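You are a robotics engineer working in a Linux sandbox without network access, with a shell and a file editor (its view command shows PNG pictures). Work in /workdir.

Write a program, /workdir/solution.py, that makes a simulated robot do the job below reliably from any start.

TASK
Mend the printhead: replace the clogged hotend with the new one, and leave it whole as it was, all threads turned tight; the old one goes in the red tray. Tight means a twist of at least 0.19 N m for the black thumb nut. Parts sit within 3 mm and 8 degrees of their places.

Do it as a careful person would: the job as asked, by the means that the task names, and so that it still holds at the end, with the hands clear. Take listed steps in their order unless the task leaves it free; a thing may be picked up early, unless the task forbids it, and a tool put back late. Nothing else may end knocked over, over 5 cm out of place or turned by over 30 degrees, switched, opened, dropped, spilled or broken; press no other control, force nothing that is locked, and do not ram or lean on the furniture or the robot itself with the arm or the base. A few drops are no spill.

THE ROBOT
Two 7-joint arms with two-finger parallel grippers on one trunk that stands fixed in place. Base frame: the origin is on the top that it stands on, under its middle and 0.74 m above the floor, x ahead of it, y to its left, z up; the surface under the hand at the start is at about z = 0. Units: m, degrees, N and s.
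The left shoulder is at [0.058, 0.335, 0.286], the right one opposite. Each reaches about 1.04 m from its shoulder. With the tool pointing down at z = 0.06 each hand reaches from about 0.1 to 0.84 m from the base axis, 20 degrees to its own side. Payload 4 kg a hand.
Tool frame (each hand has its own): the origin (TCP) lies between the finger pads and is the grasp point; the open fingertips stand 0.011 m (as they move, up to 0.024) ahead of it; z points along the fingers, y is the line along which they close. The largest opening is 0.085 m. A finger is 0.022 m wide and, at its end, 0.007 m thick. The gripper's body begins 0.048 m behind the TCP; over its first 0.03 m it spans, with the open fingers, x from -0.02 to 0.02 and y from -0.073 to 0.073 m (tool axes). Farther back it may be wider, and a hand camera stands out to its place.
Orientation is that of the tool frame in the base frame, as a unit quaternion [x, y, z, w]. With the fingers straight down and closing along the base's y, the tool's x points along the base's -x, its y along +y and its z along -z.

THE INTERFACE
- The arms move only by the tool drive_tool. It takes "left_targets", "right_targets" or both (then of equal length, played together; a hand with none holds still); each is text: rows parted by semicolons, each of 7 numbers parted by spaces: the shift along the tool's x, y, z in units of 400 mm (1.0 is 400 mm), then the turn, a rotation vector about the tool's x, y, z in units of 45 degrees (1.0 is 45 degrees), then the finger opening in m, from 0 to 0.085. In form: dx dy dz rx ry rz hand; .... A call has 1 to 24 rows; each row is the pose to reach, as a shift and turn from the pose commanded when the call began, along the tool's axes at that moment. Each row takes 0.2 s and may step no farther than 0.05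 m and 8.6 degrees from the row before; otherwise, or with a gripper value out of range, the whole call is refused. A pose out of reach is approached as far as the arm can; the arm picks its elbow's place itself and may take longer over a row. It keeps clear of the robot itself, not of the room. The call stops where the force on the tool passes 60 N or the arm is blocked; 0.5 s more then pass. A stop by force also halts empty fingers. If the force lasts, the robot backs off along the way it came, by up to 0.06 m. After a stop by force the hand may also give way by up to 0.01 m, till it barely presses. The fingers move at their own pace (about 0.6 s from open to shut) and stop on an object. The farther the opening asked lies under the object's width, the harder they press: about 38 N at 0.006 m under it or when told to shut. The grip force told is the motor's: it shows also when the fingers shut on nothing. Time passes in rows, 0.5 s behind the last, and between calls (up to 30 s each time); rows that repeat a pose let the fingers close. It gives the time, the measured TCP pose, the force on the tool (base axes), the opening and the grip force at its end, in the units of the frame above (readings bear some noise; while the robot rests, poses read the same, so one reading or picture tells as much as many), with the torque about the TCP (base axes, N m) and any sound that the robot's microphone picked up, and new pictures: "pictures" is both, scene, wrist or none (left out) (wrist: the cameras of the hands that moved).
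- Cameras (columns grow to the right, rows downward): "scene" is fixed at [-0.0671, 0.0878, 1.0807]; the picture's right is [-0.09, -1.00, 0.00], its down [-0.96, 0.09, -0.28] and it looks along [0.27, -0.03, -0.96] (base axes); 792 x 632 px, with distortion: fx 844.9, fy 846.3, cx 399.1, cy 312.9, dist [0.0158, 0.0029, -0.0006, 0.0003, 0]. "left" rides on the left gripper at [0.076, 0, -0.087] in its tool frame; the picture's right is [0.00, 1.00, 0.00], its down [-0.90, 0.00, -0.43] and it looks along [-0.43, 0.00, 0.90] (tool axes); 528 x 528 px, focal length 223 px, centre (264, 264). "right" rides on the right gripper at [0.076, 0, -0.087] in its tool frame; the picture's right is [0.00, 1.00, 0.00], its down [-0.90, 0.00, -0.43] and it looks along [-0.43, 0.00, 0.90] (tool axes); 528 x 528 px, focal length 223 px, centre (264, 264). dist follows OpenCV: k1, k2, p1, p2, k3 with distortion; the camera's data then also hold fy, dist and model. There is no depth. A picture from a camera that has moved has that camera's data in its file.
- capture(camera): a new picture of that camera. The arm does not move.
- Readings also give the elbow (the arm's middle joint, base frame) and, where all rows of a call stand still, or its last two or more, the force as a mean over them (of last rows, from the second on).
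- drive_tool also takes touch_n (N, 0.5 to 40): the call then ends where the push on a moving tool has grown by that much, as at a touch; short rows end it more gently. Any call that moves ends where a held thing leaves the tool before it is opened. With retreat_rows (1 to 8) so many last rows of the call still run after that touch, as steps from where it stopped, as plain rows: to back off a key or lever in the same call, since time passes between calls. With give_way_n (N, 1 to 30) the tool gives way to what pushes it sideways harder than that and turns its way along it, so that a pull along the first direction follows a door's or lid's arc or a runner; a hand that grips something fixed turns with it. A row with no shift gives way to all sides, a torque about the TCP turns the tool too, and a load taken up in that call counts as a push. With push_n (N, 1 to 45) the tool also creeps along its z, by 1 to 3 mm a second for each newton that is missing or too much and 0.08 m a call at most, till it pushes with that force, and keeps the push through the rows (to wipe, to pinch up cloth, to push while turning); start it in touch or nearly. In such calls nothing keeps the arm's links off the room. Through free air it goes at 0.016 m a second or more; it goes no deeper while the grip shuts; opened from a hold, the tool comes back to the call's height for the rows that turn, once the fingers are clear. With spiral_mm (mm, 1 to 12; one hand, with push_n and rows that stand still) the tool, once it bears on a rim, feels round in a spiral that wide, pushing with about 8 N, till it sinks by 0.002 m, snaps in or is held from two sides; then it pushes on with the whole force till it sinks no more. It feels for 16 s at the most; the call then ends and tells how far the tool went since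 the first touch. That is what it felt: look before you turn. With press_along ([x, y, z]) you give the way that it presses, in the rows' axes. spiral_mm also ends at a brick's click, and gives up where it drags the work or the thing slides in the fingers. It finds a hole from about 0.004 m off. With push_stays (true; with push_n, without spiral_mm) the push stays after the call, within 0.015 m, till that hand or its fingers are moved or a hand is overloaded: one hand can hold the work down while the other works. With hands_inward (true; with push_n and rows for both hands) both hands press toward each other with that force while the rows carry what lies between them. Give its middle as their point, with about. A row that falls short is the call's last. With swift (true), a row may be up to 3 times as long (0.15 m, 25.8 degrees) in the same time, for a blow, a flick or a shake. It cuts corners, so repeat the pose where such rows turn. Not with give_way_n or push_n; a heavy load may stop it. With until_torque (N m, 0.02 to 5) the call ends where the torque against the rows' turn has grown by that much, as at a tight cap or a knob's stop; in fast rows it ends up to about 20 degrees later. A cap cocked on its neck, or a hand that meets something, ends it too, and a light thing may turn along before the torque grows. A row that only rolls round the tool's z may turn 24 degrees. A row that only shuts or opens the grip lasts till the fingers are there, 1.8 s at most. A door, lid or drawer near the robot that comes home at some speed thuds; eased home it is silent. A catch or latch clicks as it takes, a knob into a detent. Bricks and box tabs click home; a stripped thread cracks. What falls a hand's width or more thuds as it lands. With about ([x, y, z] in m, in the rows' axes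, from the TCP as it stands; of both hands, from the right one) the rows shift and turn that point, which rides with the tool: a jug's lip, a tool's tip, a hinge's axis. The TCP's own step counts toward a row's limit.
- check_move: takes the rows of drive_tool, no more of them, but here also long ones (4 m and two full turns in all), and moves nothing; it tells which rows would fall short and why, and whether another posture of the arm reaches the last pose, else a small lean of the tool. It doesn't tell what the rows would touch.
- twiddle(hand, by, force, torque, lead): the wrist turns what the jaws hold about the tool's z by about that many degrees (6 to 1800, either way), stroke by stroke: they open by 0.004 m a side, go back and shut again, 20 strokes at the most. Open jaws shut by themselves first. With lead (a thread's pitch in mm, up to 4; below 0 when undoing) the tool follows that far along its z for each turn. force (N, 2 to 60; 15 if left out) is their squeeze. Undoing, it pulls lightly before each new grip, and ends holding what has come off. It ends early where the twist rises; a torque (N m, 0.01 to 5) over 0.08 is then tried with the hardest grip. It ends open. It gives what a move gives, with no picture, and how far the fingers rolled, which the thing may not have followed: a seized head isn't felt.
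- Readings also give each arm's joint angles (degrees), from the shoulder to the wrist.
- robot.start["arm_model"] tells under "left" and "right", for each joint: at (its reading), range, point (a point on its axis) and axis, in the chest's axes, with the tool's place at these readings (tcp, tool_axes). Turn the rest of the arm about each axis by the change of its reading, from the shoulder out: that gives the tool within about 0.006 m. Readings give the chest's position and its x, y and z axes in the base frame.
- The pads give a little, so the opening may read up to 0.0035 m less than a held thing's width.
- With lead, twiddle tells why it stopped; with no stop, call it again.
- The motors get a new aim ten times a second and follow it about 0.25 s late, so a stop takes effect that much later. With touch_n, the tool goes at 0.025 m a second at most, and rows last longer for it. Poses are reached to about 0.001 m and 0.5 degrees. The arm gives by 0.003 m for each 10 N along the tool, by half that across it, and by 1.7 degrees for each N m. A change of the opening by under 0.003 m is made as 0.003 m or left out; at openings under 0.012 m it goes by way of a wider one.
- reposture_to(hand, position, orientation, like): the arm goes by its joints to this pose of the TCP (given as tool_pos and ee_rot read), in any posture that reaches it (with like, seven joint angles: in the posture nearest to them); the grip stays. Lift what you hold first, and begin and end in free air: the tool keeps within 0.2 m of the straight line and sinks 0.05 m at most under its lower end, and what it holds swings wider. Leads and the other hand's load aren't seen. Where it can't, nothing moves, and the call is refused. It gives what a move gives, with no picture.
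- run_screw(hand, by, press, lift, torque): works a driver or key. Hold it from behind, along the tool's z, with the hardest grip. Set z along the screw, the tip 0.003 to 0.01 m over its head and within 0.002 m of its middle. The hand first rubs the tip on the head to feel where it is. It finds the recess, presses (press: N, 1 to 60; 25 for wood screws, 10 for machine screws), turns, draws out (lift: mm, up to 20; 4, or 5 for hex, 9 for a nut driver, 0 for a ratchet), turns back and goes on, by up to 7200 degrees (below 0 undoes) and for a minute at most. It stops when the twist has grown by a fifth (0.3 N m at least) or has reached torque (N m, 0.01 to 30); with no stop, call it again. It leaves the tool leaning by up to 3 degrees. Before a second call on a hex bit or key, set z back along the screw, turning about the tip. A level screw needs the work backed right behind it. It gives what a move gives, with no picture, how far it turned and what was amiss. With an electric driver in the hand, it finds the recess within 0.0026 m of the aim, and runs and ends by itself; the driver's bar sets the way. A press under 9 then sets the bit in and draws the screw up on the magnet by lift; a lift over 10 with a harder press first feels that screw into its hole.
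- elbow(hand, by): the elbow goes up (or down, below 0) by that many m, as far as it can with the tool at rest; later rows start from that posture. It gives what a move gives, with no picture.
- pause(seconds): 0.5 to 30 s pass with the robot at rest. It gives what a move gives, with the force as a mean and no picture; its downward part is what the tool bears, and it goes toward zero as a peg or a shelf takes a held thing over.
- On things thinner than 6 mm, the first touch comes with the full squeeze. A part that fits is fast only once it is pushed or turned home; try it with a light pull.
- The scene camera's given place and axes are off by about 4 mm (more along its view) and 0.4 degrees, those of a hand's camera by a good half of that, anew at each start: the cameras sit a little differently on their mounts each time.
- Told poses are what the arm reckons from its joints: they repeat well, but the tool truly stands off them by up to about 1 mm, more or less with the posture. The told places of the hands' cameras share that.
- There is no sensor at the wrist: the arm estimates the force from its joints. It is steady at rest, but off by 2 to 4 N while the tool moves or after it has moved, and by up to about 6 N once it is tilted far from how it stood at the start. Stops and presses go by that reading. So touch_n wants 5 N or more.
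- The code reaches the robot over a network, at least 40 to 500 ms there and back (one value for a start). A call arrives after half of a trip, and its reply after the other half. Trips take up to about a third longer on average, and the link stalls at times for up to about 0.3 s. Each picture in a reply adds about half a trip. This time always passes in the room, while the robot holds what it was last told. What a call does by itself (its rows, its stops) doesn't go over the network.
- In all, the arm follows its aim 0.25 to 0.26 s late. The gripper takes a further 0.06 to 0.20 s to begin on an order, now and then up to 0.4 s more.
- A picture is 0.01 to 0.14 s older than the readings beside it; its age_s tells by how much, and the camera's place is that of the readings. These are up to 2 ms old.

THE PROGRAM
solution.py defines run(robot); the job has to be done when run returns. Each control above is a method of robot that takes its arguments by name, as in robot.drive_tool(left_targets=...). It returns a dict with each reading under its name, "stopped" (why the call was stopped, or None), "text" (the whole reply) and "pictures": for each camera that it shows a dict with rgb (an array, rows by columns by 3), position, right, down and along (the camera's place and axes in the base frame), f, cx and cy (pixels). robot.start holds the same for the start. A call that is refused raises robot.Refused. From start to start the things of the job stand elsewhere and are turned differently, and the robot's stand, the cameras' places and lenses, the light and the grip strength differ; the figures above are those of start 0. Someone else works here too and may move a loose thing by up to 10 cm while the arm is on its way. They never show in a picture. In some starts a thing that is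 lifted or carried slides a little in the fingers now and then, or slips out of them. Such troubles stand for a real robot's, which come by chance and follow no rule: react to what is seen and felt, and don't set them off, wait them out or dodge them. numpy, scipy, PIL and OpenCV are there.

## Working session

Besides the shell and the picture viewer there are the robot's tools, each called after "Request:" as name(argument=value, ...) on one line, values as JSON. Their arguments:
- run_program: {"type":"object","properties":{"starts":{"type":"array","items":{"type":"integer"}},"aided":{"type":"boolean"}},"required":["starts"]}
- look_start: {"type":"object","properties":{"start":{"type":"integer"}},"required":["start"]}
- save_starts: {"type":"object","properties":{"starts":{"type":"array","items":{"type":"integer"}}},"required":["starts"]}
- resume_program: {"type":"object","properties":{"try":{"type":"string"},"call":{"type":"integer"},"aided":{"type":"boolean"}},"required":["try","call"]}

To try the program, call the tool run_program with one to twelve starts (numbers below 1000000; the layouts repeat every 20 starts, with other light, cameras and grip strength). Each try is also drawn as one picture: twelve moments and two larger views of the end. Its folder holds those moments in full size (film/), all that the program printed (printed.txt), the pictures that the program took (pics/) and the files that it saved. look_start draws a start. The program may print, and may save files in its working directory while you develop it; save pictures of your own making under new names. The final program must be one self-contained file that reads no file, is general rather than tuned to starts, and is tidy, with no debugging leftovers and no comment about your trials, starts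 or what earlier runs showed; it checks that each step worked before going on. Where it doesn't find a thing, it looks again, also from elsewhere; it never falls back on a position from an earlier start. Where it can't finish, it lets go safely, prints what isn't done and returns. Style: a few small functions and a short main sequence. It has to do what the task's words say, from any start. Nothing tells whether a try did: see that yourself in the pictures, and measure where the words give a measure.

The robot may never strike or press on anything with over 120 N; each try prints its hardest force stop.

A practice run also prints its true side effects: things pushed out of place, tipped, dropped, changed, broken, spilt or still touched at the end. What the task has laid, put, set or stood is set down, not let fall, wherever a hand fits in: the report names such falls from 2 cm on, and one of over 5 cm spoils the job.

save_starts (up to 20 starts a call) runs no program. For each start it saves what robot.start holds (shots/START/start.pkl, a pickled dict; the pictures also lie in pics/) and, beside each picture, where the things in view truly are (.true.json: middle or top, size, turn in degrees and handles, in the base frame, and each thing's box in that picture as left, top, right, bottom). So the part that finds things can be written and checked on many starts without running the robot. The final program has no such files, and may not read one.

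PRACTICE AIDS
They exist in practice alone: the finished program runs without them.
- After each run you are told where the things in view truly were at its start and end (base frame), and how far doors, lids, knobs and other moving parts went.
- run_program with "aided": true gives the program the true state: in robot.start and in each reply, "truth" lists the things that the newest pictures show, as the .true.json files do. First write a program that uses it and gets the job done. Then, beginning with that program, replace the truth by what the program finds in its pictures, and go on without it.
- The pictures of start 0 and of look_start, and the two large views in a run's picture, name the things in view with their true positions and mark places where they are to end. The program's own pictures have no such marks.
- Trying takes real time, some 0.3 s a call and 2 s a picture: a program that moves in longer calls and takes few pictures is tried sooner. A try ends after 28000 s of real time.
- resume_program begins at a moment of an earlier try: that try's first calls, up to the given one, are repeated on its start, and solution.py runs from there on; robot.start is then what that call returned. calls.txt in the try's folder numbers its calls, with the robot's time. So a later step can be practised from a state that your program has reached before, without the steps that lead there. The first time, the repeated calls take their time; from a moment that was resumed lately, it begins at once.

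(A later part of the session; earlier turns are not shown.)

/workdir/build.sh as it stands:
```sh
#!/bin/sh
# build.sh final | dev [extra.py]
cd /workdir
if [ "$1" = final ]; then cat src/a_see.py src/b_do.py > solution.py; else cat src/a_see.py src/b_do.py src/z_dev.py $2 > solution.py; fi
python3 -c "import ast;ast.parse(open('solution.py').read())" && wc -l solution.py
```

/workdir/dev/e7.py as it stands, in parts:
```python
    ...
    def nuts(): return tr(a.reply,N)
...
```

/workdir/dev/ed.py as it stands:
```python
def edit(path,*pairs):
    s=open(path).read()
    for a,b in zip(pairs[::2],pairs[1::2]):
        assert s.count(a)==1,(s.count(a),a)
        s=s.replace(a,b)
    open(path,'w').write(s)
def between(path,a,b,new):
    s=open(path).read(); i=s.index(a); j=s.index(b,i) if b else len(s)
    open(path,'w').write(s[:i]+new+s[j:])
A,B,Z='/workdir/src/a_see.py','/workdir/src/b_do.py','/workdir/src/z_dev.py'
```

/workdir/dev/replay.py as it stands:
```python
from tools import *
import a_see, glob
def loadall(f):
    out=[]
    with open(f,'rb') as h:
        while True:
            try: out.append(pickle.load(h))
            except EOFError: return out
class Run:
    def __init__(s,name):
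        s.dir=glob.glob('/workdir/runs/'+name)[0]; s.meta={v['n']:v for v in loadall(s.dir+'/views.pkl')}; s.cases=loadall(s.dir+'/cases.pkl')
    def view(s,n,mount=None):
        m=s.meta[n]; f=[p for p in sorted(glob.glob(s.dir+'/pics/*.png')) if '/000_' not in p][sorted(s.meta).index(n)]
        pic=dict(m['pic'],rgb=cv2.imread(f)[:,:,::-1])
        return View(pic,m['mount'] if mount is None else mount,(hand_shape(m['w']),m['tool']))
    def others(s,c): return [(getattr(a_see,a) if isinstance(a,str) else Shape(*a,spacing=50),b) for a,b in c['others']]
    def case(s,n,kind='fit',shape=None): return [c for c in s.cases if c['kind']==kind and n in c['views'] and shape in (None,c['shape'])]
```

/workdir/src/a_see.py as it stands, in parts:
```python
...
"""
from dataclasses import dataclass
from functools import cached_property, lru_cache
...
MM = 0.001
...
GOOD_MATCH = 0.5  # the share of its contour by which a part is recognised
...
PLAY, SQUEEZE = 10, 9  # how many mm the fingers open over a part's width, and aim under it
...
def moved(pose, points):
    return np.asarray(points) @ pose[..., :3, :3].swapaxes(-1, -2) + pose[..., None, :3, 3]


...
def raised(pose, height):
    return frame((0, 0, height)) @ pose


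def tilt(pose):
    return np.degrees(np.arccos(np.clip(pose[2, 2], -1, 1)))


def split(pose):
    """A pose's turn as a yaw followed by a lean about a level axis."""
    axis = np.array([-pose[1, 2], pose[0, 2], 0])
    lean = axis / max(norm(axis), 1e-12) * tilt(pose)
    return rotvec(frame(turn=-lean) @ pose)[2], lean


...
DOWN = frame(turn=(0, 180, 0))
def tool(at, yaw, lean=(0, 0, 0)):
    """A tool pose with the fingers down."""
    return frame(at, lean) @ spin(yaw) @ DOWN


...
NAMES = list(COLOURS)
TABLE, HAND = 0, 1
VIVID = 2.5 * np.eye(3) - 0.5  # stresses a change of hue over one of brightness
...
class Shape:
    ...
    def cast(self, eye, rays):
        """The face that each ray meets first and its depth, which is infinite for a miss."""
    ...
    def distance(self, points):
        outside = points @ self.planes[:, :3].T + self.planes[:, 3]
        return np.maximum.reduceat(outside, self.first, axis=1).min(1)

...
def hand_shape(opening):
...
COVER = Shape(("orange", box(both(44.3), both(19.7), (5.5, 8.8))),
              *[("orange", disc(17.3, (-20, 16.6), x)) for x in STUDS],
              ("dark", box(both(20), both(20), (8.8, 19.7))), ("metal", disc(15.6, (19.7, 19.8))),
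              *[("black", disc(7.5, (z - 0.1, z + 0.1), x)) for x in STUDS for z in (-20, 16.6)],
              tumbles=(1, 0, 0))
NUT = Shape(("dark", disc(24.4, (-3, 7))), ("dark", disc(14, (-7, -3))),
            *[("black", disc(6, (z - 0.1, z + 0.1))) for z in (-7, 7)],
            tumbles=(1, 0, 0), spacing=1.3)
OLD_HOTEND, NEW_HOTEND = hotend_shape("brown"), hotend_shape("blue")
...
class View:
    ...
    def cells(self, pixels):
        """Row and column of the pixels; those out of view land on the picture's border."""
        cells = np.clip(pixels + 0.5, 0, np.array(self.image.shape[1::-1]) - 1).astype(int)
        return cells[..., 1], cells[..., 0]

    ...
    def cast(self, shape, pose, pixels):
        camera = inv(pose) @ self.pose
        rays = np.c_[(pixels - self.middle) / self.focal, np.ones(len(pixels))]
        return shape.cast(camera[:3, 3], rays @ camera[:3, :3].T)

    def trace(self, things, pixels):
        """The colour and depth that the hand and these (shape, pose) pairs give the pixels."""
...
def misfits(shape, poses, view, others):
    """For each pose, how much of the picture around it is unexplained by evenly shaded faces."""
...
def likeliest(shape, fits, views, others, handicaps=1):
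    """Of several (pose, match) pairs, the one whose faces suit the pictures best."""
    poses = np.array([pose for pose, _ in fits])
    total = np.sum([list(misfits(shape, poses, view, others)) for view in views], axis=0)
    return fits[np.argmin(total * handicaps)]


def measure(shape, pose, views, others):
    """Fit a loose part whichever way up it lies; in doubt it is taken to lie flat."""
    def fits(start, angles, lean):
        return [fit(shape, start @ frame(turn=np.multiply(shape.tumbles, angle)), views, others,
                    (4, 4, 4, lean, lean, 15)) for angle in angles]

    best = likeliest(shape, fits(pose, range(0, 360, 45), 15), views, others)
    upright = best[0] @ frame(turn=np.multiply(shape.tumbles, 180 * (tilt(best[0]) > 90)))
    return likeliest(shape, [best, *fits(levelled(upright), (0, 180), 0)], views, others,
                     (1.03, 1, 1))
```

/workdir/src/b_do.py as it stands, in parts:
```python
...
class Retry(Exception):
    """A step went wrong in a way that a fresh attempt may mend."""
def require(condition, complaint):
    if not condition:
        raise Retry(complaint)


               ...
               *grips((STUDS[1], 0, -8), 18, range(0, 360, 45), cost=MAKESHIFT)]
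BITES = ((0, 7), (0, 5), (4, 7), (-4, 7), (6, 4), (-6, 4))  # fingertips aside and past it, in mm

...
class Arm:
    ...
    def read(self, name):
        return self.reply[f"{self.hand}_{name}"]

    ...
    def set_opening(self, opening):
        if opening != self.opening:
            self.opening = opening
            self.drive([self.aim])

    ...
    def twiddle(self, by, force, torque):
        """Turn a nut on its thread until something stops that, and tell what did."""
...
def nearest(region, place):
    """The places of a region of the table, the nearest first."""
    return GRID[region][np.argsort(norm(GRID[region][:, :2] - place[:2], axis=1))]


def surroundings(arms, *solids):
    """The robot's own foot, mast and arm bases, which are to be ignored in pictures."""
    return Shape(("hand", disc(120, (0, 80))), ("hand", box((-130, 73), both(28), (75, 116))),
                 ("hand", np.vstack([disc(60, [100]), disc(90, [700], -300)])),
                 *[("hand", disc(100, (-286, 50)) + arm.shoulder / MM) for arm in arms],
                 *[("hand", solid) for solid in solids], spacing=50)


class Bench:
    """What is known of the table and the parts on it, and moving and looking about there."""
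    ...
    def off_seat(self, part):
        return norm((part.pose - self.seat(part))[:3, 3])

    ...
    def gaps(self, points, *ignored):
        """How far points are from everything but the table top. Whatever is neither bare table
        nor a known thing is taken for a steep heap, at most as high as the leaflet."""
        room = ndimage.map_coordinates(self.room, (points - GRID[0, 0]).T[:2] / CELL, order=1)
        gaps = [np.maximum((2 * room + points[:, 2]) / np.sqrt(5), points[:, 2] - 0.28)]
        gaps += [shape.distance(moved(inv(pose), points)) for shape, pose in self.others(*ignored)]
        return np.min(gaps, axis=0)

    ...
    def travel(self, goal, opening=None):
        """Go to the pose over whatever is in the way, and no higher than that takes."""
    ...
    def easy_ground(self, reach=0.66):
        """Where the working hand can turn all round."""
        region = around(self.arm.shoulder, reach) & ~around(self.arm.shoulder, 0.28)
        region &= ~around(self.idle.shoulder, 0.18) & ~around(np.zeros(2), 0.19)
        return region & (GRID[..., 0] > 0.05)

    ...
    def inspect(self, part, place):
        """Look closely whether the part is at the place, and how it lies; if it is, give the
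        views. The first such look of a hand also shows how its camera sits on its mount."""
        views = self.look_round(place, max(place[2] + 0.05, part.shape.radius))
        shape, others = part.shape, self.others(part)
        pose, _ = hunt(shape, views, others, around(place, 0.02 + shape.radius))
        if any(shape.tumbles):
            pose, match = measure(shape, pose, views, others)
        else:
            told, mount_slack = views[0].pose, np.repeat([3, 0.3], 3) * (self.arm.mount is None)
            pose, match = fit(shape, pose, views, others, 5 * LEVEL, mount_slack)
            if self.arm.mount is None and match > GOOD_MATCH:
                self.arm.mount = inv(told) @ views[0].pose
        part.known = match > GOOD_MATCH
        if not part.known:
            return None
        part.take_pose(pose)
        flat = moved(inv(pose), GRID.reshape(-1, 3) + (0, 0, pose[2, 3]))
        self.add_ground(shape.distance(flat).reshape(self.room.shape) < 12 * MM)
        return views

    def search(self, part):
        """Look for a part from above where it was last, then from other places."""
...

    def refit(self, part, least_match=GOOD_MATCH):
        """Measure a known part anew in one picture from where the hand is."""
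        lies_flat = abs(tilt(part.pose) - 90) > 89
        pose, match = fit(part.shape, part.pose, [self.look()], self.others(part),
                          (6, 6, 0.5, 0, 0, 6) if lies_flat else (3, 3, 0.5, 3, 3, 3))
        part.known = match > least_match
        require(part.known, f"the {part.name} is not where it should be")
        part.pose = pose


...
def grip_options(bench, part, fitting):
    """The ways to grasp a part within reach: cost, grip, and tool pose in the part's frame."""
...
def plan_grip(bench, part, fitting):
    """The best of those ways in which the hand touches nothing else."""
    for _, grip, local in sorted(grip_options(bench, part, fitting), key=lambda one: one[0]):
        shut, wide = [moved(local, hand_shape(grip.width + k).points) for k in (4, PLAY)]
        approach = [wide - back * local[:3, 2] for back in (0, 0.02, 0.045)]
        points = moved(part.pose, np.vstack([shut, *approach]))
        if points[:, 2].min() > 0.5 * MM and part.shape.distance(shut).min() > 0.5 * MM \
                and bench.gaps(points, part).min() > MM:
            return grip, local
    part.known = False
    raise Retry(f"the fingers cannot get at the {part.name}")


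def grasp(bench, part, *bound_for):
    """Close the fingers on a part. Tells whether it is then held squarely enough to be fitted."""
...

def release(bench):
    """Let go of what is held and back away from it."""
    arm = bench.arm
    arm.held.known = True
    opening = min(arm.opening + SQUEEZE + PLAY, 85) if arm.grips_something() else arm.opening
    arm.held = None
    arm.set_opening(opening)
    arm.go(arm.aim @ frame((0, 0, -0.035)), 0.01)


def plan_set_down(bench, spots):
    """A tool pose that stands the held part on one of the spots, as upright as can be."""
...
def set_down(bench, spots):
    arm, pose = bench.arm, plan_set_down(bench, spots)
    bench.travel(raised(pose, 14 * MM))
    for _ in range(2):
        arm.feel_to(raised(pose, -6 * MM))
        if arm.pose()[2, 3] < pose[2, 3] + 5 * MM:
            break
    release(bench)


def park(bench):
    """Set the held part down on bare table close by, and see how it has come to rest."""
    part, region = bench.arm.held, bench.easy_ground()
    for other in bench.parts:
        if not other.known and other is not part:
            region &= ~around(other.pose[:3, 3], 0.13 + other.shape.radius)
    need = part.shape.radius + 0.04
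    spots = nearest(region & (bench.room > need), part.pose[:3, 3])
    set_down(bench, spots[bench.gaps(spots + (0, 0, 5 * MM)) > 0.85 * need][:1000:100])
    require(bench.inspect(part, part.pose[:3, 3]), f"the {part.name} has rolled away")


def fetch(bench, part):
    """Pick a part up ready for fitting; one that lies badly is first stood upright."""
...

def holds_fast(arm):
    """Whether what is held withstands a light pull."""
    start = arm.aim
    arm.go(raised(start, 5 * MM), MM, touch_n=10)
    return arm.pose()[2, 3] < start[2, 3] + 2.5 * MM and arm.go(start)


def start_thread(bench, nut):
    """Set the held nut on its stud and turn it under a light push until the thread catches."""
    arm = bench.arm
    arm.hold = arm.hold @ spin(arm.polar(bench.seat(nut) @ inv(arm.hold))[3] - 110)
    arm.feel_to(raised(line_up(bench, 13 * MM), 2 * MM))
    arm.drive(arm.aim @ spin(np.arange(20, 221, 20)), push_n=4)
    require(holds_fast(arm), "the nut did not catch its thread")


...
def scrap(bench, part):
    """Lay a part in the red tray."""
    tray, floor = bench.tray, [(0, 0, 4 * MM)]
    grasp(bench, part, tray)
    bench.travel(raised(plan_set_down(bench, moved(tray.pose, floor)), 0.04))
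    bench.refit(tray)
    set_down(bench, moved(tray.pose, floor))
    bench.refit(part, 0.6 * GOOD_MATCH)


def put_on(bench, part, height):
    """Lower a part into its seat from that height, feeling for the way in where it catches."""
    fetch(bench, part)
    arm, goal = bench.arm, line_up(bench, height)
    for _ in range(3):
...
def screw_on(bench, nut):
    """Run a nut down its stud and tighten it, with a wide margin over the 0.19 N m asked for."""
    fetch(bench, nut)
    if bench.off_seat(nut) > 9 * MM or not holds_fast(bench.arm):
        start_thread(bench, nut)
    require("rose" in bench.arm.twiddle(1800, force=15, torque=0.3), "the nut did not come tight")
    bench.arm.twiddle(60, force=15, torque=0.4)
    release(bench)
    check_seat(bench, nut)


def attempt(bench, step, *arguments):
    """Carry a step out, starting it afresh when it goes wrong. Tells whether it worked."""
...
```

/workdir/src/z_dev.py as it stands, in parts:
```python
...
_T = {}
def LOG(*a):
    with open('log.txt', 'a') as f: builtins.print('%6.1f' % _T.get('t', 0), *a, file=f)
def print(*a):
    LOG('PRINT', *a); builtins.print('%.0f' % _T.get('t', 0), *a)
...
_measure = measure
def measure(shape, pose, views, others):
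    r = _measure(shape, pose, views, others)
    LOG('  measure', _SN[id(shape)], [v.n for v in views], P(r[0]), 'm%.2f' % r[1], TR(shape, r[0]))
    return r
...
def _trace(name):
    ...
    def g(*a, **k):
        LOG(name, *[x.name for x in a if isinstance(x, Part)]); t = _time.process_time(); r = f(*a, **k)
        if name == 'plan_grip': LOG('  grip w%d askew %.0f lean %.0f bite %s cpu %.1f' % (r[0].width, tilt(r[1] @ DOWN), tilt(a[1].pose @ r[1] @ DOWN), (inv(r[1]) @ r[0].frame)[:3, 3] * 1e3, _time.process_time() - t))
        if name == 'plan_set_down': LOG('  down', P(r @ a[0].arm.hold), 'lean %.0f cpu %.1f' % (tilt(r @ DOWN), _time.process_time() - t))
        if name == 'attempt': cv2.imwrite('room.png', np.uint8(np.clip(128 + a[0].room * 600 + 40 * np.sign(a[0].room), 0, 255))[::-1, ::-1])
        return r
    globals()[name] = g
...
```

View /workdir/v/a.png

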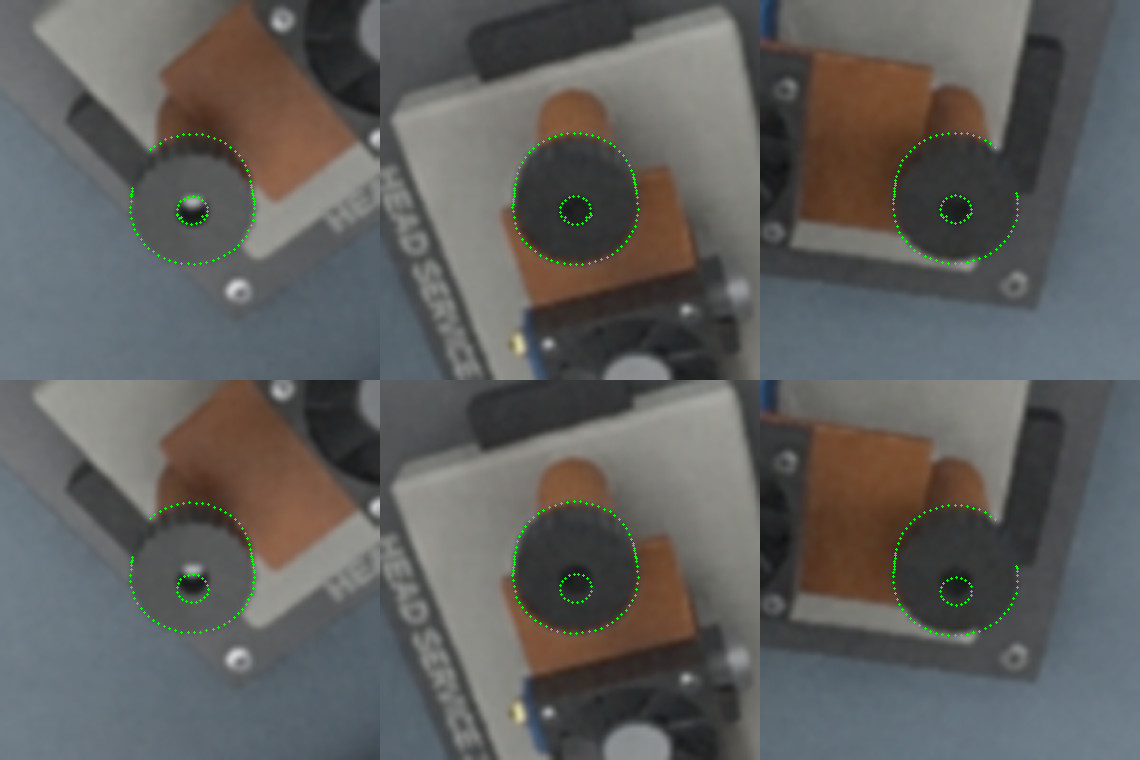

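```bash
cd /workdir && dev/lg 011_start19 1795 1895 | grep -v -E 'hunt|JIG' | sed -e 's/stops so far: 2, the hardest at 60 N//' | cut -c1-150 | head -60; ls runs/011_start19/pics | head -5
```

```text
1795.4 measure NUT [469, 471, 473] (229.0 250.3 69.3 y143 t0.0) m0.91 TRUE [230. 252. 69.] y-132 t0
1795.4 attempt thumb nut
1795.4 screw_on thumb nut
1795.4 grip w25 askew 180 lean 0 bite [ 0. 0. 18.5] cpu 0.4
1801.7 #474 driv r 1 [229.6 250.3 139. ] F [0 1 1] w85.3 g0 
1802.9 #475 driv r 1 [229.5 250.3 138.9] F [0 1 1] w34.8 g0 
1806.8 #476 driv r 16 [230.3 84.9 68.6] F [1 0 1] w34.8 g0 
1806.8 fit NUT [477] (230.6 84.8 7.3 y15 t180.0) -> (230.7 84.4 7.2 y16 t180.0) m0.92 TRUE [232. 87. 7.] y104 t180
1806.8 grip w25 askew 168 lean 12 bite [-6. 0. 19.5] cpu 0.4
1809.7 #478 driv r 8 [230.2 80.7 50. ] F [1 1 0] w34.8 g0 
1809.7 fit NUT [479] (230.7 84.4 7.2 y16 t180.0) -> (230.8 84.6 7.1 y14 t180.0) m0.89 TRUE [232. 87. 7.] y104 t180
1813.3 #480 driv r 13 touch_n=7 [230.9 86.2 25.2] F [ 0 -1 0] w34.8 g0 
1814.5 #481 driv r 1 [230.9 86.2 25.1] F [ 0 -1 0] w24.0 g29 
1814.5 down (230.0 60.0 16.9 y-69 t117.9) lean 50 cpu 0.1
1819.2 #482 driv r 19 [245.8 64.3 38.2] F [-2 3 0] w24.0 g30 
1821.8 #483 driv r 10 touch_n=7 [245.8 63.7 24. ] F [-2 2 2] w24.0 g30  @ 10 : TOUCH
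1822.8 #484 driv r 1 [245.8 63.7 23.8] F [-2 2 1] w35.1 g0 
1824.2 #485 driv r 4 [272.3 70.1 46.5] F [ 0 2 -1] w35.1 g0 
1825.3 #486 driv r 1 [272.4 70.8 57.2] F [-2 3 -1] w35.1 g0 
1826.5 #487 driv r 1 [272.4 70.8 57.4] F [-2 3 -2] w85.3 g0 
1830.7 #488 driv r 17 [230.3 60.6 87.2] F [1 1 0] w85.3 g0 
1843.8 measure NUT [490, 492, 494] (221.0 55.2 7.6 y132 t180.0) m0.94 TRUE [222. 57. 7.] y31 t180
1843.8 grip w25 askew 180 lean 0 bite [ 0. 0. 18.5] cpu 0.3
1849.1 #495 driv r 1 [230.3 59.9 86.8] F [-1 1 0] w85.3 g0 
1850.5 #496 driv r 1 [230.3 59.8 86.8] F [0 1 0] w34.8 g0 
1854.3 #497 driv r 16 [220.6 55.5 69.1] F [0 1 0] w34.8 g0 
1854.3 fit NUT [498] (221.0 55.2 7.6 y-48 t180.0) -> (221.2 55.4 7.4 y-46 t180.0) m0.91 TRUE [222. 57. 7.] y31 t180
1854.3 grip w25 askew 180 lean 0 bite [ 0. 0. 18.5] cpu 0.3
1856.2 #499 driv r 3 [220.8 55.7 48.7] F [0 0 1] w34.8 g0 
1856.2 fit NUT [500] (221.2 55.4 7.4 y-46 t180.0) -> (221.3 55.1 7.4 y-43 t180.0) m0.89 TRUE [222. 57. 7.] y31 t180
1859.7 #501 driv r 13 touch_n=7 [221.6 55.4 23.5] F [1 2 1] w34.8 g0 
1860.9 #502 driv r 1 [221.6 55.4 23.5] F [1 2 1] w24.0 g31 
1860.9 down (220.0 55.0 23.3 y-88 t135.6) lean 44 cpu 0.1
1866.1 #503 driv r 13 [209.2 58.8 49.3] F [2 0 0] w24.0 g30 
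1868.7 #504 driv r 10 touch_n=7 [209.2 58.6 31.2] F [ 2 -2 4] w24.0 g30 
1870.3 #505 driv r 1 [209.5 58.6 31.7] F [ 3 -1 2] w35.6 g0 
1871.8 #506 driv r 4 [186.5 66.4 54.2] F [ 1 -1 -1] w35.1 g0 
1872.9 #507 driv r 1 [186.5 65.8 72.1] F [ 2 0 -1] w35.1 g0 
1874.1 #508 driv r 1 [186.2 66.2 72.1] F [2 0 0] w85.3 g0 
1878.5 #509 driv r 19 [220.2 55.4 89.8] F [1 1 1] w85.3 g0 
1892.4 measure NUT [511, 513, 515] (230.3 48.7 7.1 y50 t180.0) m0.94 TRUE [232. 51. 7.] y-12 t180
1892.4 grip w25 askew 174 lean 6 bite [-6. 0. 19.5] cpu 0.4
000_left.json
000_left.png
000_right.json
000_right.png
000_scene.json
```

```bash
cd /workdir && python3 -c "
import cv2,numpy as np
a=[cv2.resize(cv2.imread(f'runs/011_start{s}/room.png'),None,fx=1.6,fy=1.6) for s in (7,2)]
f=[cv2.resize(cv2.imread(sorted(__import__('glob').glob(f'runs/011_start{s}/pics/*.png'))[-2]),(544,544)) for s in (7,2)]
cv2.imwrite('v/a.png',np.vstack([np.hstack(a),np.hstack(f)]))"
```

```text
(no output)
```

View /workdir/v/a.png

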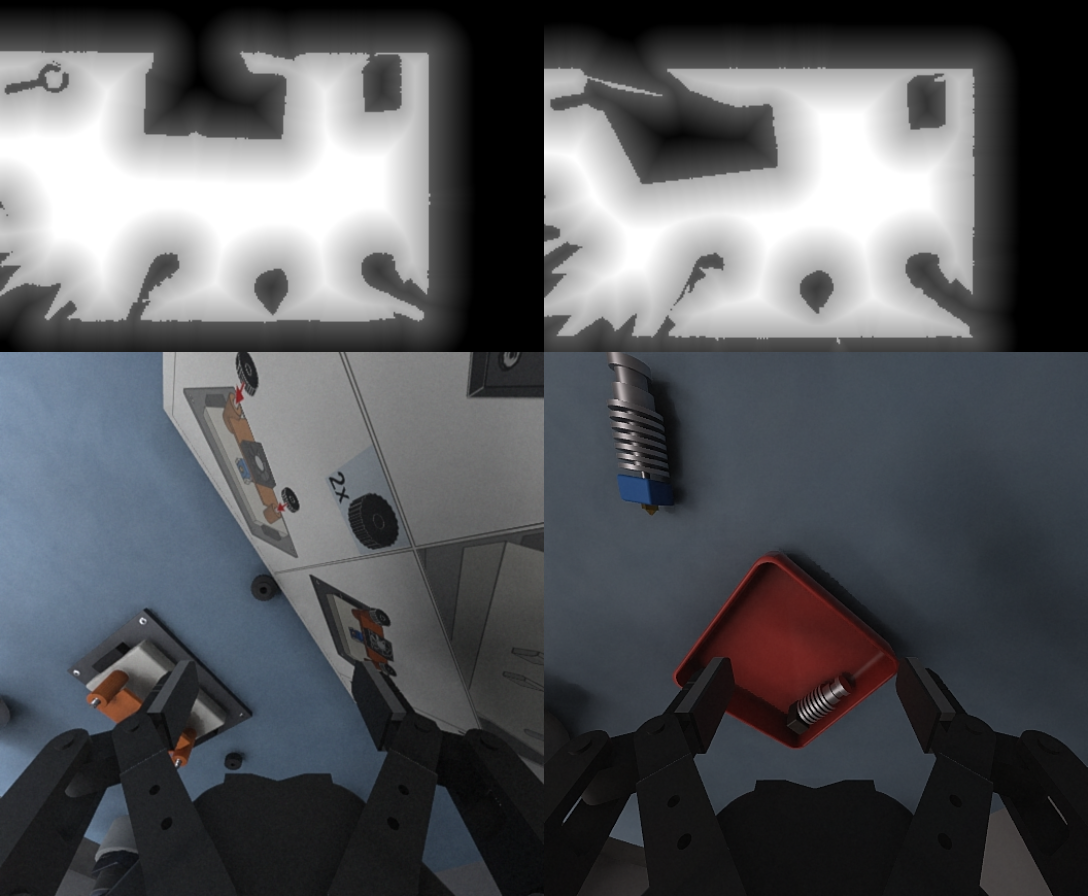

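```bash
cd /workdir/dev && cat > e1.py <<'E'
from ed import *
between(A,'def misfits(','def likeliest(','''def misfits(shape, poses, view, others):
    """For each pose, how much of the picture around it is unexplained by evenly shaded faces."""
    corners = np.int32(view.pixels(moved(inv(view.pose) @ poses, shape.points)).reshape(-1, 2))
    window = cv2.fillConvexPoly(np.zeros(view.image.shape[:2]), cv2.convexHull(corners), 1)
    pixels = np.argwhere(ndimage.binary_dilation(window, iterations=2))[:, ::-1]
    colour, depth = view.trace(others, pixels)
    pixels, colour, depth = [each[colour != HAND] for each in (pixels, colour, depth)]
    tones = np.log(view.image[view.cells(pixels)] + 8) @ VIVID
    for pose in poses:
        face, far = view.cast(shape, pose, pixels)
        patches = np.where(far < depth, len(NAMES) + face, colour)
        sums = np.array([np.bincount(patches, tone) for tone in tones.T])
        yield (tones ** 2).sum() - (sums ** 2 / np.bincount(patches).clip(1)).sum()


''')
E
python3 e1.py; cat > t2.py <<'E'
from replay import *
import a_see,sys
TN = dict(COVER='fan cover', NUT='black thumb nut', OLD_HOTEND='clogged hotend', NEW_HOTEND='new hotend')
_l=a_see.likeliest; rec=[]
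def lk(shape,fits,views,others,handicaps=1):
    poses=np.array([p for p,_ in fits]); tot=np.sum([list(misfits(shape,poses,v,others)) for v in views],0)
    rec.append(' '.join('t%.0f/m%.2f/%.2f'%(tilt(p),m,t/tot.min()) for (p,m),t in zip(fits,tot)))
    return _l(shape,fits,views,others,handicaps)
a_see.likeliest=lk
for name in sys.argv[2:]:
    r=Run(name); seen=0
    for c in r.cases:
        if c['kind']!='hunt' or c['shape'] not in TN or sys.argv[1] not in c['shape']: continue
        if r.meta[c['views'][0]]['tool'][2,3]>0.25: continue
        T=[t for n in c['views'] for t in r.meta[n]['truth'] or [] if t['name']==TN[c['shape']] and 'centre' in t]
        if not T: continue
        t=min(T,key=lambda t:norm(t['centre']-c['out'][0][:3,3]))
        vs=[r.view(n) for n in c['views']]
        p,m=measure(getattr(a_see,c['shape']),c['out'][0],vs,r.others(c))
        print(name[-4:],c['views'][0],c['shape'][:3],'true t%d z%.0f'%(t['tilt'],t['centre'][2]*1e3),'got t%.0f'%tilt(p),'|',rec[-1])
E
python3 t2.py NUT 011_start19 > /tmp/o1 & python3 t2.py NUT 011_start7 011_start2 > /tmp/o2; wait; cat /tmp/o1 /tmp/o2
```

```text
rt19 82 NUT true t0 z7 got t0 | t2/m0.92/1.01 t0/m0.93/1.00 t180/m0.81/1.45
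rt19 114 NUT true t180 z7 got t180 | t179/m0.94/1.00 t0/m0.84/1.58 t180/m0.94/1.01
rt19 368 NUT true t0 z69 got t180 | t177/m0.79/1.01 t0/m0.91/1.02 t180/m0.79/1.00
rt19 398 NUT true t0 z69 got t180 | t178/m0.82/1.00 t0/m0.93/1.03 t180/m0.82/1.00
rt19 425 NUT true t0 z69 got t180 | t53/m0.60/1.25 t0/m0.89/1.06 t180/m0.79/1.00
rt19 447 NUT true t0 z69 got t0 | t0/m0.93/1.00 t0/m0.93/1.00 t180/m0.80/1.25
rt19 469 NUT true t0 z69 got t0 | t3/m0.91/1.02 t0/m0.91/1.00 t180/m0.78/1.20
rt19 490 NUT true t180 z7 got t180 | t179/m0.94/1.01 t0/m0.80/1.57 t180/m0.94/1.00
rt19 511 NUT true t180 z7 got t180 | t179/m0.94/1.00 t0/m0.83/1.43 t180/m0.94/1.01
rt19 532 NUT true t180 z7 got t180 | t179/m0.94/1.00 t0/m0.80/1.33 t180/m0.94/1.00
rt19 555 NUT true t180 z7 got t180 | t179/m0.93/1.01 t0/m0.80/1.62 t180/m0.93/1.00
rt19 578 NUT true t180 z7 got t180 | t179/m0.94/1.02 t0/m0.81/1.65 t180/m0.94/1.00
rt19 601 NUT true t180 z7 got t180 | t179/m0.94/1.00 t0/m0.82/1.59 t180/m0.94/1.01
rt19 628 NUT true t0 z7 got t0 | t2/m0.93/1.02 t0/m0.93/1.00 t180/m0.79/1.34
rt19 659 NUT true t0 z69 got t180 | t178/m0.82/1.00 t0/m0.91/1.04 t180/m0.82/1.00
rt19 679 NUT true t0 z69 got t180 | t179/m0.79/1.01 t0/m0.90/1.01 t180/m0.79/1.00
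rt19 704 NUT true t0 z69 got t0 | t1/m0.91/1.00 t0/m0.91/1.01 t180/m0.79/1.17
rt19 727 NUT true t0 z69 got t180 | t178/m0.83/1.00 t0/m0.91/1.06 t180/m0.82/1.01
rt19 752 NUT true t0 z69 got t0 | t3/m0.89/1.03 t0/m0.91/1.00 t180/m0.81/1.17
rt19 775 NUT true t0 z69 got t0 | t2/m0.92/1.01 t0/m0.92/1.00 t180/m0.79/1.15
art7 83 NUT true t180 z7 got t177 | t177/m0.91/1.00 t0/m0.83/1.27 t180/m0.89/1.05
art7 111 NUT true t0 z7 got t0 | t2/m0.93/1.00 t0/m0.93/1.01 t180/m0.81/1.34
art7 245 NUT true t180 z7 got t180 | t178/m0.89/1.00 t0/m0.80/1.31 t180/m0.88/1.03
art7 261 NUT true t180 z7 got t180 | t177/m0.91/1.00 t0/m0.82/1.27 t180/m0.89/1.02
art7 277 NUT true t180 z7 got t180 | t178/m0.89/1.00 t0/m0.80/1.23 t180/m0.90/1.02
art7 293 NUT true t180 z7 got t177 | t177/m0.89/1.00 t0/m0.82/1.23 t180/m0.89/1.03
art7 309 NUT true t180 z7 got t180 | t177/m0.88/1.00 t0/m0.80/1.26 t180/m0.88/1.03
art7 325 NUT true t180 z7 got t180 | t179/m0.89/1.00 t0/m0.81/1.33 t180/m0.89/1.00
art7 341 NUT true t180 z7 got t177 | t177/m0.90/1.00 t0/m0.81/1.29 t180/m0.89/1.05
art7 357 NUT true t180 z7 got t180 | t178/m0.90/1.00 t0/m0.80/1.30 t180/m0.88/1.03
art7 373 NUT true t180 z7 got t180 | t178/m0.88/1.00 t0/m0.81/1.20 t180/m0.88/1.03
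art2 81 NUT true t180 z7 got t180 | t179/m0.91/1.02 t0/m0.81/1.60 t180/m0.91/1.00
art2 106 NUT true t0 z7 got t0 | t1/m0.94/1.03 t0/m0.94/1.00 t180/m0.81/1.53
```

```bash
cd /workdir/dev && cat > e1.py <<'E'
from ed import *
between(A,'def likeliest(','def measure(','''def likeliest(shape, fits, views, others, favour=1):
    """Of several (pose, match) pairs, the one whose contour and faces suit the pictures best."""
    poses, matches = map(np.array, zip(*fits))
    total = np.sum([list(misfits(shape, poses, view, others)) for view in views], axis=0)
    return fits[np.argmax(matches * favour / (total + 1e-9))]


''')
edit(A,'(1.03, 1, 1)','(0.92, 1, 1)')
E
python3 e1.py; python3 t2.py O 011_start19 > /tmp/o1 & python3 t2.py O 011_start7 011_start2 > /tmp/o2; wait; cat /tmp/o1 /tmp/o2; cd ..;  dev/lg 011_start19 892 1143 | grep -v -E 'hunt|JIG|driv r [0-9]+ \[' | cut -c1-150 | head -50
```

```text
rt19 50 NEW true t0 z11 got t0 | t1/m0.75/1.00 t0/m0.75/1.00 t180/m0.75/1.00
rt19 136 COV true t0 z20 got t0 | t0/m0.89/1.00 t0/m0.89/1.00 t180/m0.45/3.16
rt19 176 NEW true t0 z11 got t0 | t180/m0.79/1.00 t0/m0.79/1.00 t180/m0.79/1.00
rt19 205 NEW true t72 z11 got t106 | t106/m0.76/1.00 t0/m0.63/1.24 t180/m0.63/1.24
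rt19 228 NEW true t72 z11 got t108 | t108/m0.76/1.00 t0/m0.65/1.23 t180/m0.65/1.23
rt19 250 NEW true t0 z11 got t0 | t180/m0.75/1.00 t0/m0.75/1.00 t180/m0.75/1.00
rt19 281 NEW true t0 z37 got t180 | t179/m0.68/1.00 t0/m0.68/1.01 t180/m0.68/1.01
rt19 310 COV true t0 z20 got t0 | t0/m0.87/1.00 t0/m0.87/1.00 t180/m0.47/3.30
rt19 336 COV true t0 z46 got t0 | t0/m0.87/1.00 t0/m0.87/1.00 t180/m0.52/2.88
art7 50 NEW true t0 z11 got t0 | t180/m0.78/1.00 t0/m0.78/1.00 t180/m0.77/1.00
art7 132 COV true t0 z20 got t0 | t0/m0.89/1.00 t0/m0.89/1.00 t180/m0.47/3.33
art7 165 OLD true t100 z15 got t95 | t95/m0.66/1.00 t0/m0.57/1.04 t180/m0.58/1.04
art7 203 NEW true t0 z37 got t0 | t1/m0.66/1.00 t0/m0.65/1.01 t180/m0.65/1.01
art7 231 COV true t0 z46 got t0 | t0/m0.85/1.00 t0/m0.85/1.00 t180/m0.47/2.74
art2 50 NEW true t0 z11 got t180 | t179/m0.78/1.00 t0/m0.78/1.00 t180/m0.78/1.00
art2 128 COV true t0 z20 got t0 | t0/m0.91/1.00 t0/m0.90/1.00 t180/m0.50/3.37
art2 158 OLD true t74 z11 got t72 | t72/m0.78/1.00 t0/m0.69/1.08 t180/m0.69/1.09
art2 185 OLD true t0 z11 got t0 | t1/m0.72/1.00 t0/m0.72/1.00 t180/m0.72/1.00
art2 212 OLD true t180 z15 got t180 | t1/m0.71/1.01 t0/m0.71/1.00 t180/m0.71/1.00
art2 226 OLD true t180 z15 got t0 | t179/m0.70/1.00 t0/m0.71/1.00 t180/m0.71/1.00
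art2 240 OLD true t180 z15 got t0 | t179/m0.70/1.00 t0/m0.69/1.00 t180/m0.69/1.00
art2 254 OLD true t180 z15 got t180 | t179/m0.72/1.00 t0/m0.72/1.00 t180/m0.72/1.00
art2 268 OLD true t180 z15 got t180 | t179/m0.72/1.01 t0/m0.70/1.00 t180/m0.71/1.00
art2 282 OLD true t180 z15 got t0 | t179/m0.71/1.00 t0/m0.72/1.00 t180/m0.72/1.00
art2 296 OLD true t180 z15 got t0 | t1/m0.72/1.00 t0/m0.71/1.00 t180/m0.71/1.00
 892.1 #191 PRACTICE DROP [214.5 126.7 133.6]
 892.1 PRINT Trouble: the new hotend left the fingers.
 940.0 measure NEW_HOTEND [205, 207, 209] (275.9 36.0 11.8 y116 t105.9) m0.76 TRUE [277. 38. 11.] y-65 t72
 940.0 put_on new hotend
 940.0 grip w64 askew 42 lean 32 bite [-0. 0. 10.3] cpu 0.2
 951.8 fit NEW_HOTEND [213] (275.9 36.0 11.8 y-64 t74.1) -> (276.3 35.7 11.6 y-65 t71.3) m0.70 TRUE [277. 38. 11.] y-65 t72
 951.8 grip w64 askew 36 lean 35 bite [ 4. 0. 10.3] cpu 0.3
 953.8 fit NEW_HOTEND [215] (276.3 35.7 11.6 y-65 t71.3) -> (276.1 36.3 11.7 y-65 t69.9) m0.69 TRUE [277. 38. 11.] y-65 t72
 956.8 #216 driv r 13 touch_n=7 [271.8 47.6 34.6] F [-1 2 0] w74.0 g0 @ 10 : TOUCH
 956.8 PRINT Trouble: the fingers met something.
 998.2 measure NEW_HOTEND [228, 230, 232] (275.8 36.0 11.3 y116 t107.7) m0.76 TRUE [277. 38. 11.] y-65 t72
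 998.2 put_on new hotend
 998.2 grip w64 askew 36 lean 36 bite [ 0. 0. 12.3] cpu 0.2
1015.5 fit NEW_HOTEND [237] (275.8 36.0 11.3 y-64 t72.3) -> (276.0 36.5 11.4 y-62 t71.0) m0.72 TRUE [277. 38. 11.] y-65 t72
1015.5 grip w64 askew 30 lean 41 bite [-4. 0. 10.3] cpu 0.2
1017.5 fit NEW_HOTEND [239] (276.0 36.5 11.4 y-62 t71.0) -> (276.1 36.3 11.4 y-61 t69.8) m0.72 TRUE [277. 38. 11.] y-65 t72
1021.1 #240 driv r 13 touch_n=7 [274.4 39.3 21.7] F [-1 2 -1] w74.0 g0
1022.1 down (290.0 35.0 15.6 y0 t0.0) lean 30 cpu 0.0
1029.7 #243 driv r 11 touch_n=7 [298.4 34.8 21.1] F [-3 1 2] w64.0 g31 @ 11 : TOUCH
1051.5 measure NEW_HOTEND [250, 252, 254] (289.4 33.5 11.7 y-1 t0.0) m0.75 TRUE [291. 35. 11.] y-1 t0
1051.5 grip w22 askew 0 lean 0 bite [-0. 0. 16.7] cpu 0.1
1063.2 fit NEW_HOTEND [258] (289.4 33.5 11.7 y-1 t0.0) -> (289.4 33.3 11.5 y-1 t0.0) m0.83 TRUE [291. 35. 11.] y-1 t0
1063.2 grip w22 askew 0 lean 0 bite [-0. 0. 16.7] cpu 0.1
1065.0 fit NEW_HOTEND [260] (289.4 33.3 11.5 y-1 t0.0) -> (289.6 33.4 11.5 y-1 t0.0) m0.84 TRUE [291. 35. 11.] y-1 t0
1068.6 #261 driv r 13 touch_n=7 [289.4 33.3 27.9] F [0 1 2] w32.1 g0
1073.8 fit NEW_HOTEND [264] (227.8 198.6 56.6 y-90 t0.1) -> (228.4 197.8 56.9 y-90 t1.3) m0.61 TRUE [229. 199. 56.] y-90 t0
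1075.6 fit NEW_HOTEND [266] (228.3 198.3 52.5 y-90 t0.1) -> (228.1 198.3 52.8 y-90 t0.3) m0.64 TRUE [228. 200. 52.] y-90 t1
1078.8 #268 driv r 10 touch_n=7 [226.3 199.5 62.2] F [-1 1 1] w21.6 g31 @ 7 : TOUCH
1095.3 #269 driv r 3 push_n=8 spiral_mm=3 [227.6 199.6 56.1] F [-1 0 1] w21.6 g30 the right tool went since the first touch: [0.0013, 0.0001, -0.0059]
1096.8 #270 driv r 4 touch_n=7 [227.6 199.6 56.1] F [-1 1 1] w21.6 g31 @ 4 : TOUCH
1114.0 #271 driv r 3 push_n=8 spiral_mm=3 [228.1 199. 54.4] F [-3 2 8] w21.9 g31 the right tool went since the first touch: [0.0005, -0.0009, -0.0014]
1115.2 #272 driv r 3 touch_n=7 [228.5 198.7 52.8] F [-4 1 13] w21.6 g31
```

```bash
cd /workdir && cat runs/*/log.txt runs/*/printed.txt 2>/dev/null | grep -o -E 'stopped: [^|]*' | sed -e 's/[0-9.]\+/N/g' | cut -c1-160 | sort | uniq -c | sort -rn | head -12; cat src/x_short.py
```

```text
     14 stopped: the twist at the wrist rose to the torque asked for
     12 stopped: it has come off its thread and is still held
      6 stopped: the twist at the wrist rose to the torque asked for']
      2 stopped: it turns too hard, or the strokes slip, at about N N m']
      2 stopped: it has come off its thread and is still held']
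def MAIN(robot):
    bench = Bench(robot)
    attempt(bench, find_printhead) and attempt(bench, Bench.search, bench.tray) and attempt(bench, Bench.search, bench.new)
    def move(bench, part):
        fetch(bench, part); park(bench); bench.refit(part)
    attempt(bench, move, bench.new)
```

```bash
cd /workdir/dev && cat > e1.py <<'E'
from ed import *
edit(A,'from dataclasses import dataclass','import re\nfrom dataclasses import dataclass')
edit(B,'BITES = ((0, 7), (0, 5), (4, 7), (-4, 7), (6, 4), (-6, 4))  # fingertips aside and past it, in mm',
 '''# How many mm the fingertips may stand aside of a grip's point and past it; the best come first.
BITES = ((0, 7), (0, 4.5), (4, 7), (-4, 7), (5, 4), (-5, 4), (8, 2), (-8, 2))''',
'''    for _, grip, local in sorted(grip_options(bench, part, fitting), key=lambda one: one[0]):
        shut, wide = [moved(local, hand_shape(grip.width + k).points) for k in (4, PLAY)]
        approach = [wide - back * local[:3, 2] for back in (0, 0.02, 0.045)]
        points = moved(part.pose, np.vstack([shut, *approach]))
        if points[:, 2].min() > 0.5 * MM and part.shape.distance(shut).min() > 0.5 * MM \\
                and bench.gaps(points, part).min() > MM:
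            return grip, local
    part.known = False
    raise Retry(f"the fingers cannot get at the {part.name}")
''','''    best, widest = None, -6 * MM
    for _, grip, local in sorted(grip_options(bench, part, fitting), key=lambda one: one[0]):
        shut, wide = [moved(local, hand_shape(grip.width + k).points) for k in (4, PLAY)]
        approach = [wide - back * local[:3, 2] for back in (0, 0.02, 0.045)]
        points = moved(part.pose, np.vstack([shut, *approach]))
        if points[:, 2].min() > 0.5 * MM and part.shape.distance(shut).min() > 0.5 * MM:
            gap = bench.gaps(points, part).min()
            if gap > MM:
                return grip, local
            if gap > widest + MM:
                best, widest = (grip, local), gap
    part.known = best is not None
    require(best, f"the fingers cannot get at the {part.name}")
    return best
''',
'"""The best of those ways in which the hand touches nothing else."""','"""The best of those ways that keeps the hand clear, else the one that comes nearest to it."""',
'''    part, region = bench.arm.held, bench.easy_ground()
''','''    part, region = bench.arm.held, bench.easy_ground()
    if bench.off_seat(part) < 20 * MM and holds_fast(bench.arm):
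        release(bench)
        part.known = False
        raise Retry(f"the {part.name} does not lift off")
''',
'''    tray, floor = bench.tray, [(0, 0, 4 * MM)]
    grasp(bench, part, tray)
    bench.travel(raised(plan_set_down(bench, moved(tray.pose, floor)), 0.04))
    bench.refit(tray)
    set_down(bench, moved(tray.pose, floor))
    bench.refit(part, 0.6 * GOOD_MATCH)
''','''    tray, floor = bench.tray, [(0, 0, 4 * MM)]

    def inside():
        return (abs((inv(tray.pose) @ part.pose)[:3, 3]) < (0.05, 0.05, 0.02)).all()

    if not inside():
        grasp(bench, part, tray)
        bench.travel(raised(plan_set_down(bench, moved(tray.pose, floor)), 0.04))
        bench.refit(tray)
        set_down(bench, moved(tray.pose, floor))
    require(inside(), f"the {part.name} is not in the tray")
''',
'''            break
    release(bench)


def park(bench):
    """Set the held part down on bare table close by, and see how it has come to rest."""
''','''            break
    release(bench)
    require(bench.inspect(part, part.pose[:3, 3]), f"the {part.name} has rolled away")


def park(bench):
    """Set the held part down on bare table close by, unless it is stuck."""
''',
'''[:1000:100])
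    require(bench.inspect(part, part.pose[:3, 3]), f"the {part.name} has rolled away")
''','''[:1000:100])
''',
'''    arm, pose = bench.arm, plan_set_down(bench, spots)
''','''    """Lower the held part onto one of the spots, and see how it has come to rest."""
    arm, part, pose = bench.arm, bench.arm.held, plan_set_down(bench, spots)
''',
'def refit(self, part, least_match=GOOD_MATCH):','def refit(self, part):','match > least_match','match > GOOD_MATCH',
'''    require("rose" in bench.arm.twiddle(1800, force=15, torque=0.3), "the nut did not come tight")
''','''    why = bench.arm.twiddle(1800, force=15, torque=0.3)
    slipped_at = re.search(r"at about ([\\d.]+) N m", why)
    require("rose" in why or slipped_at and float(slipped_at[1]) > 0.25, "the nut is not tight")
''')
s=open(B).read()
i=s.index('def holds_fast'); j=s.index('def start_thread'); h=s[i:j]; s=s[:i]+s[j:]
s=s.replace('def release(bench):',h+'def release(bench):'); open(B,'w').write(s)
edit(Z,'''        if name == 'attempt': cv2''','''        if name == 'plan_grip':
            b = a[0]
            with open('bench.pkl', 'ab') as h: pickle.dump(dict(t=_T.get('t', 0), part=b.parts.index(a[1]), k=k, room=np.int8(np.clip(b.room * 500, -127, 127)), parts=[(p.pose, p.known) for p in b.parts], sur=b.surroundings.solids, hand=b.arm.hand, aim=b.arm.aim, daring=b.daring), h)
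        if name == 'attempt': cv2''')
E
python3 e1.py; cd ..; cat > src/x_flip.py <<'E'
def MAIN(robot):
    bench = Bench(robot); rng = _T['rng']
    def toss(bench, part):
        fetch(bench, part); arm = bench.arm
        spots = nearest(bench.easy_ground(0.55) & (bench.room > 0.11), part.pose[:3, 3]); spot = spots[bench.gaps(spots + (0, 0, .005)) > 0.09][0]
        lean = rng.normal(size=3) * (1, 1, 0); lean *= 35 / norm(lean)
        bench.travel(tool(spot + (0, 0, 0.07 + part.shape.radius), split(arm.aim @ DOWN)[0], lean))
        arm.held = None; arm.set_opening(min(85, arm.opening + 40)); LOG('PRACTICE TOSS')
    attempt(bench, survey); attempt(bench, measure_printhead); attempt(bench, take_off, bench.nuts[0])
    for k in range(6): attempt(bench, toss, bench.nuts[0])
    attempt(bench, screw_on, bench.nuts[0])
E
./build.sh dev src/x_flip.py
```

```text
1209 solution.py
```

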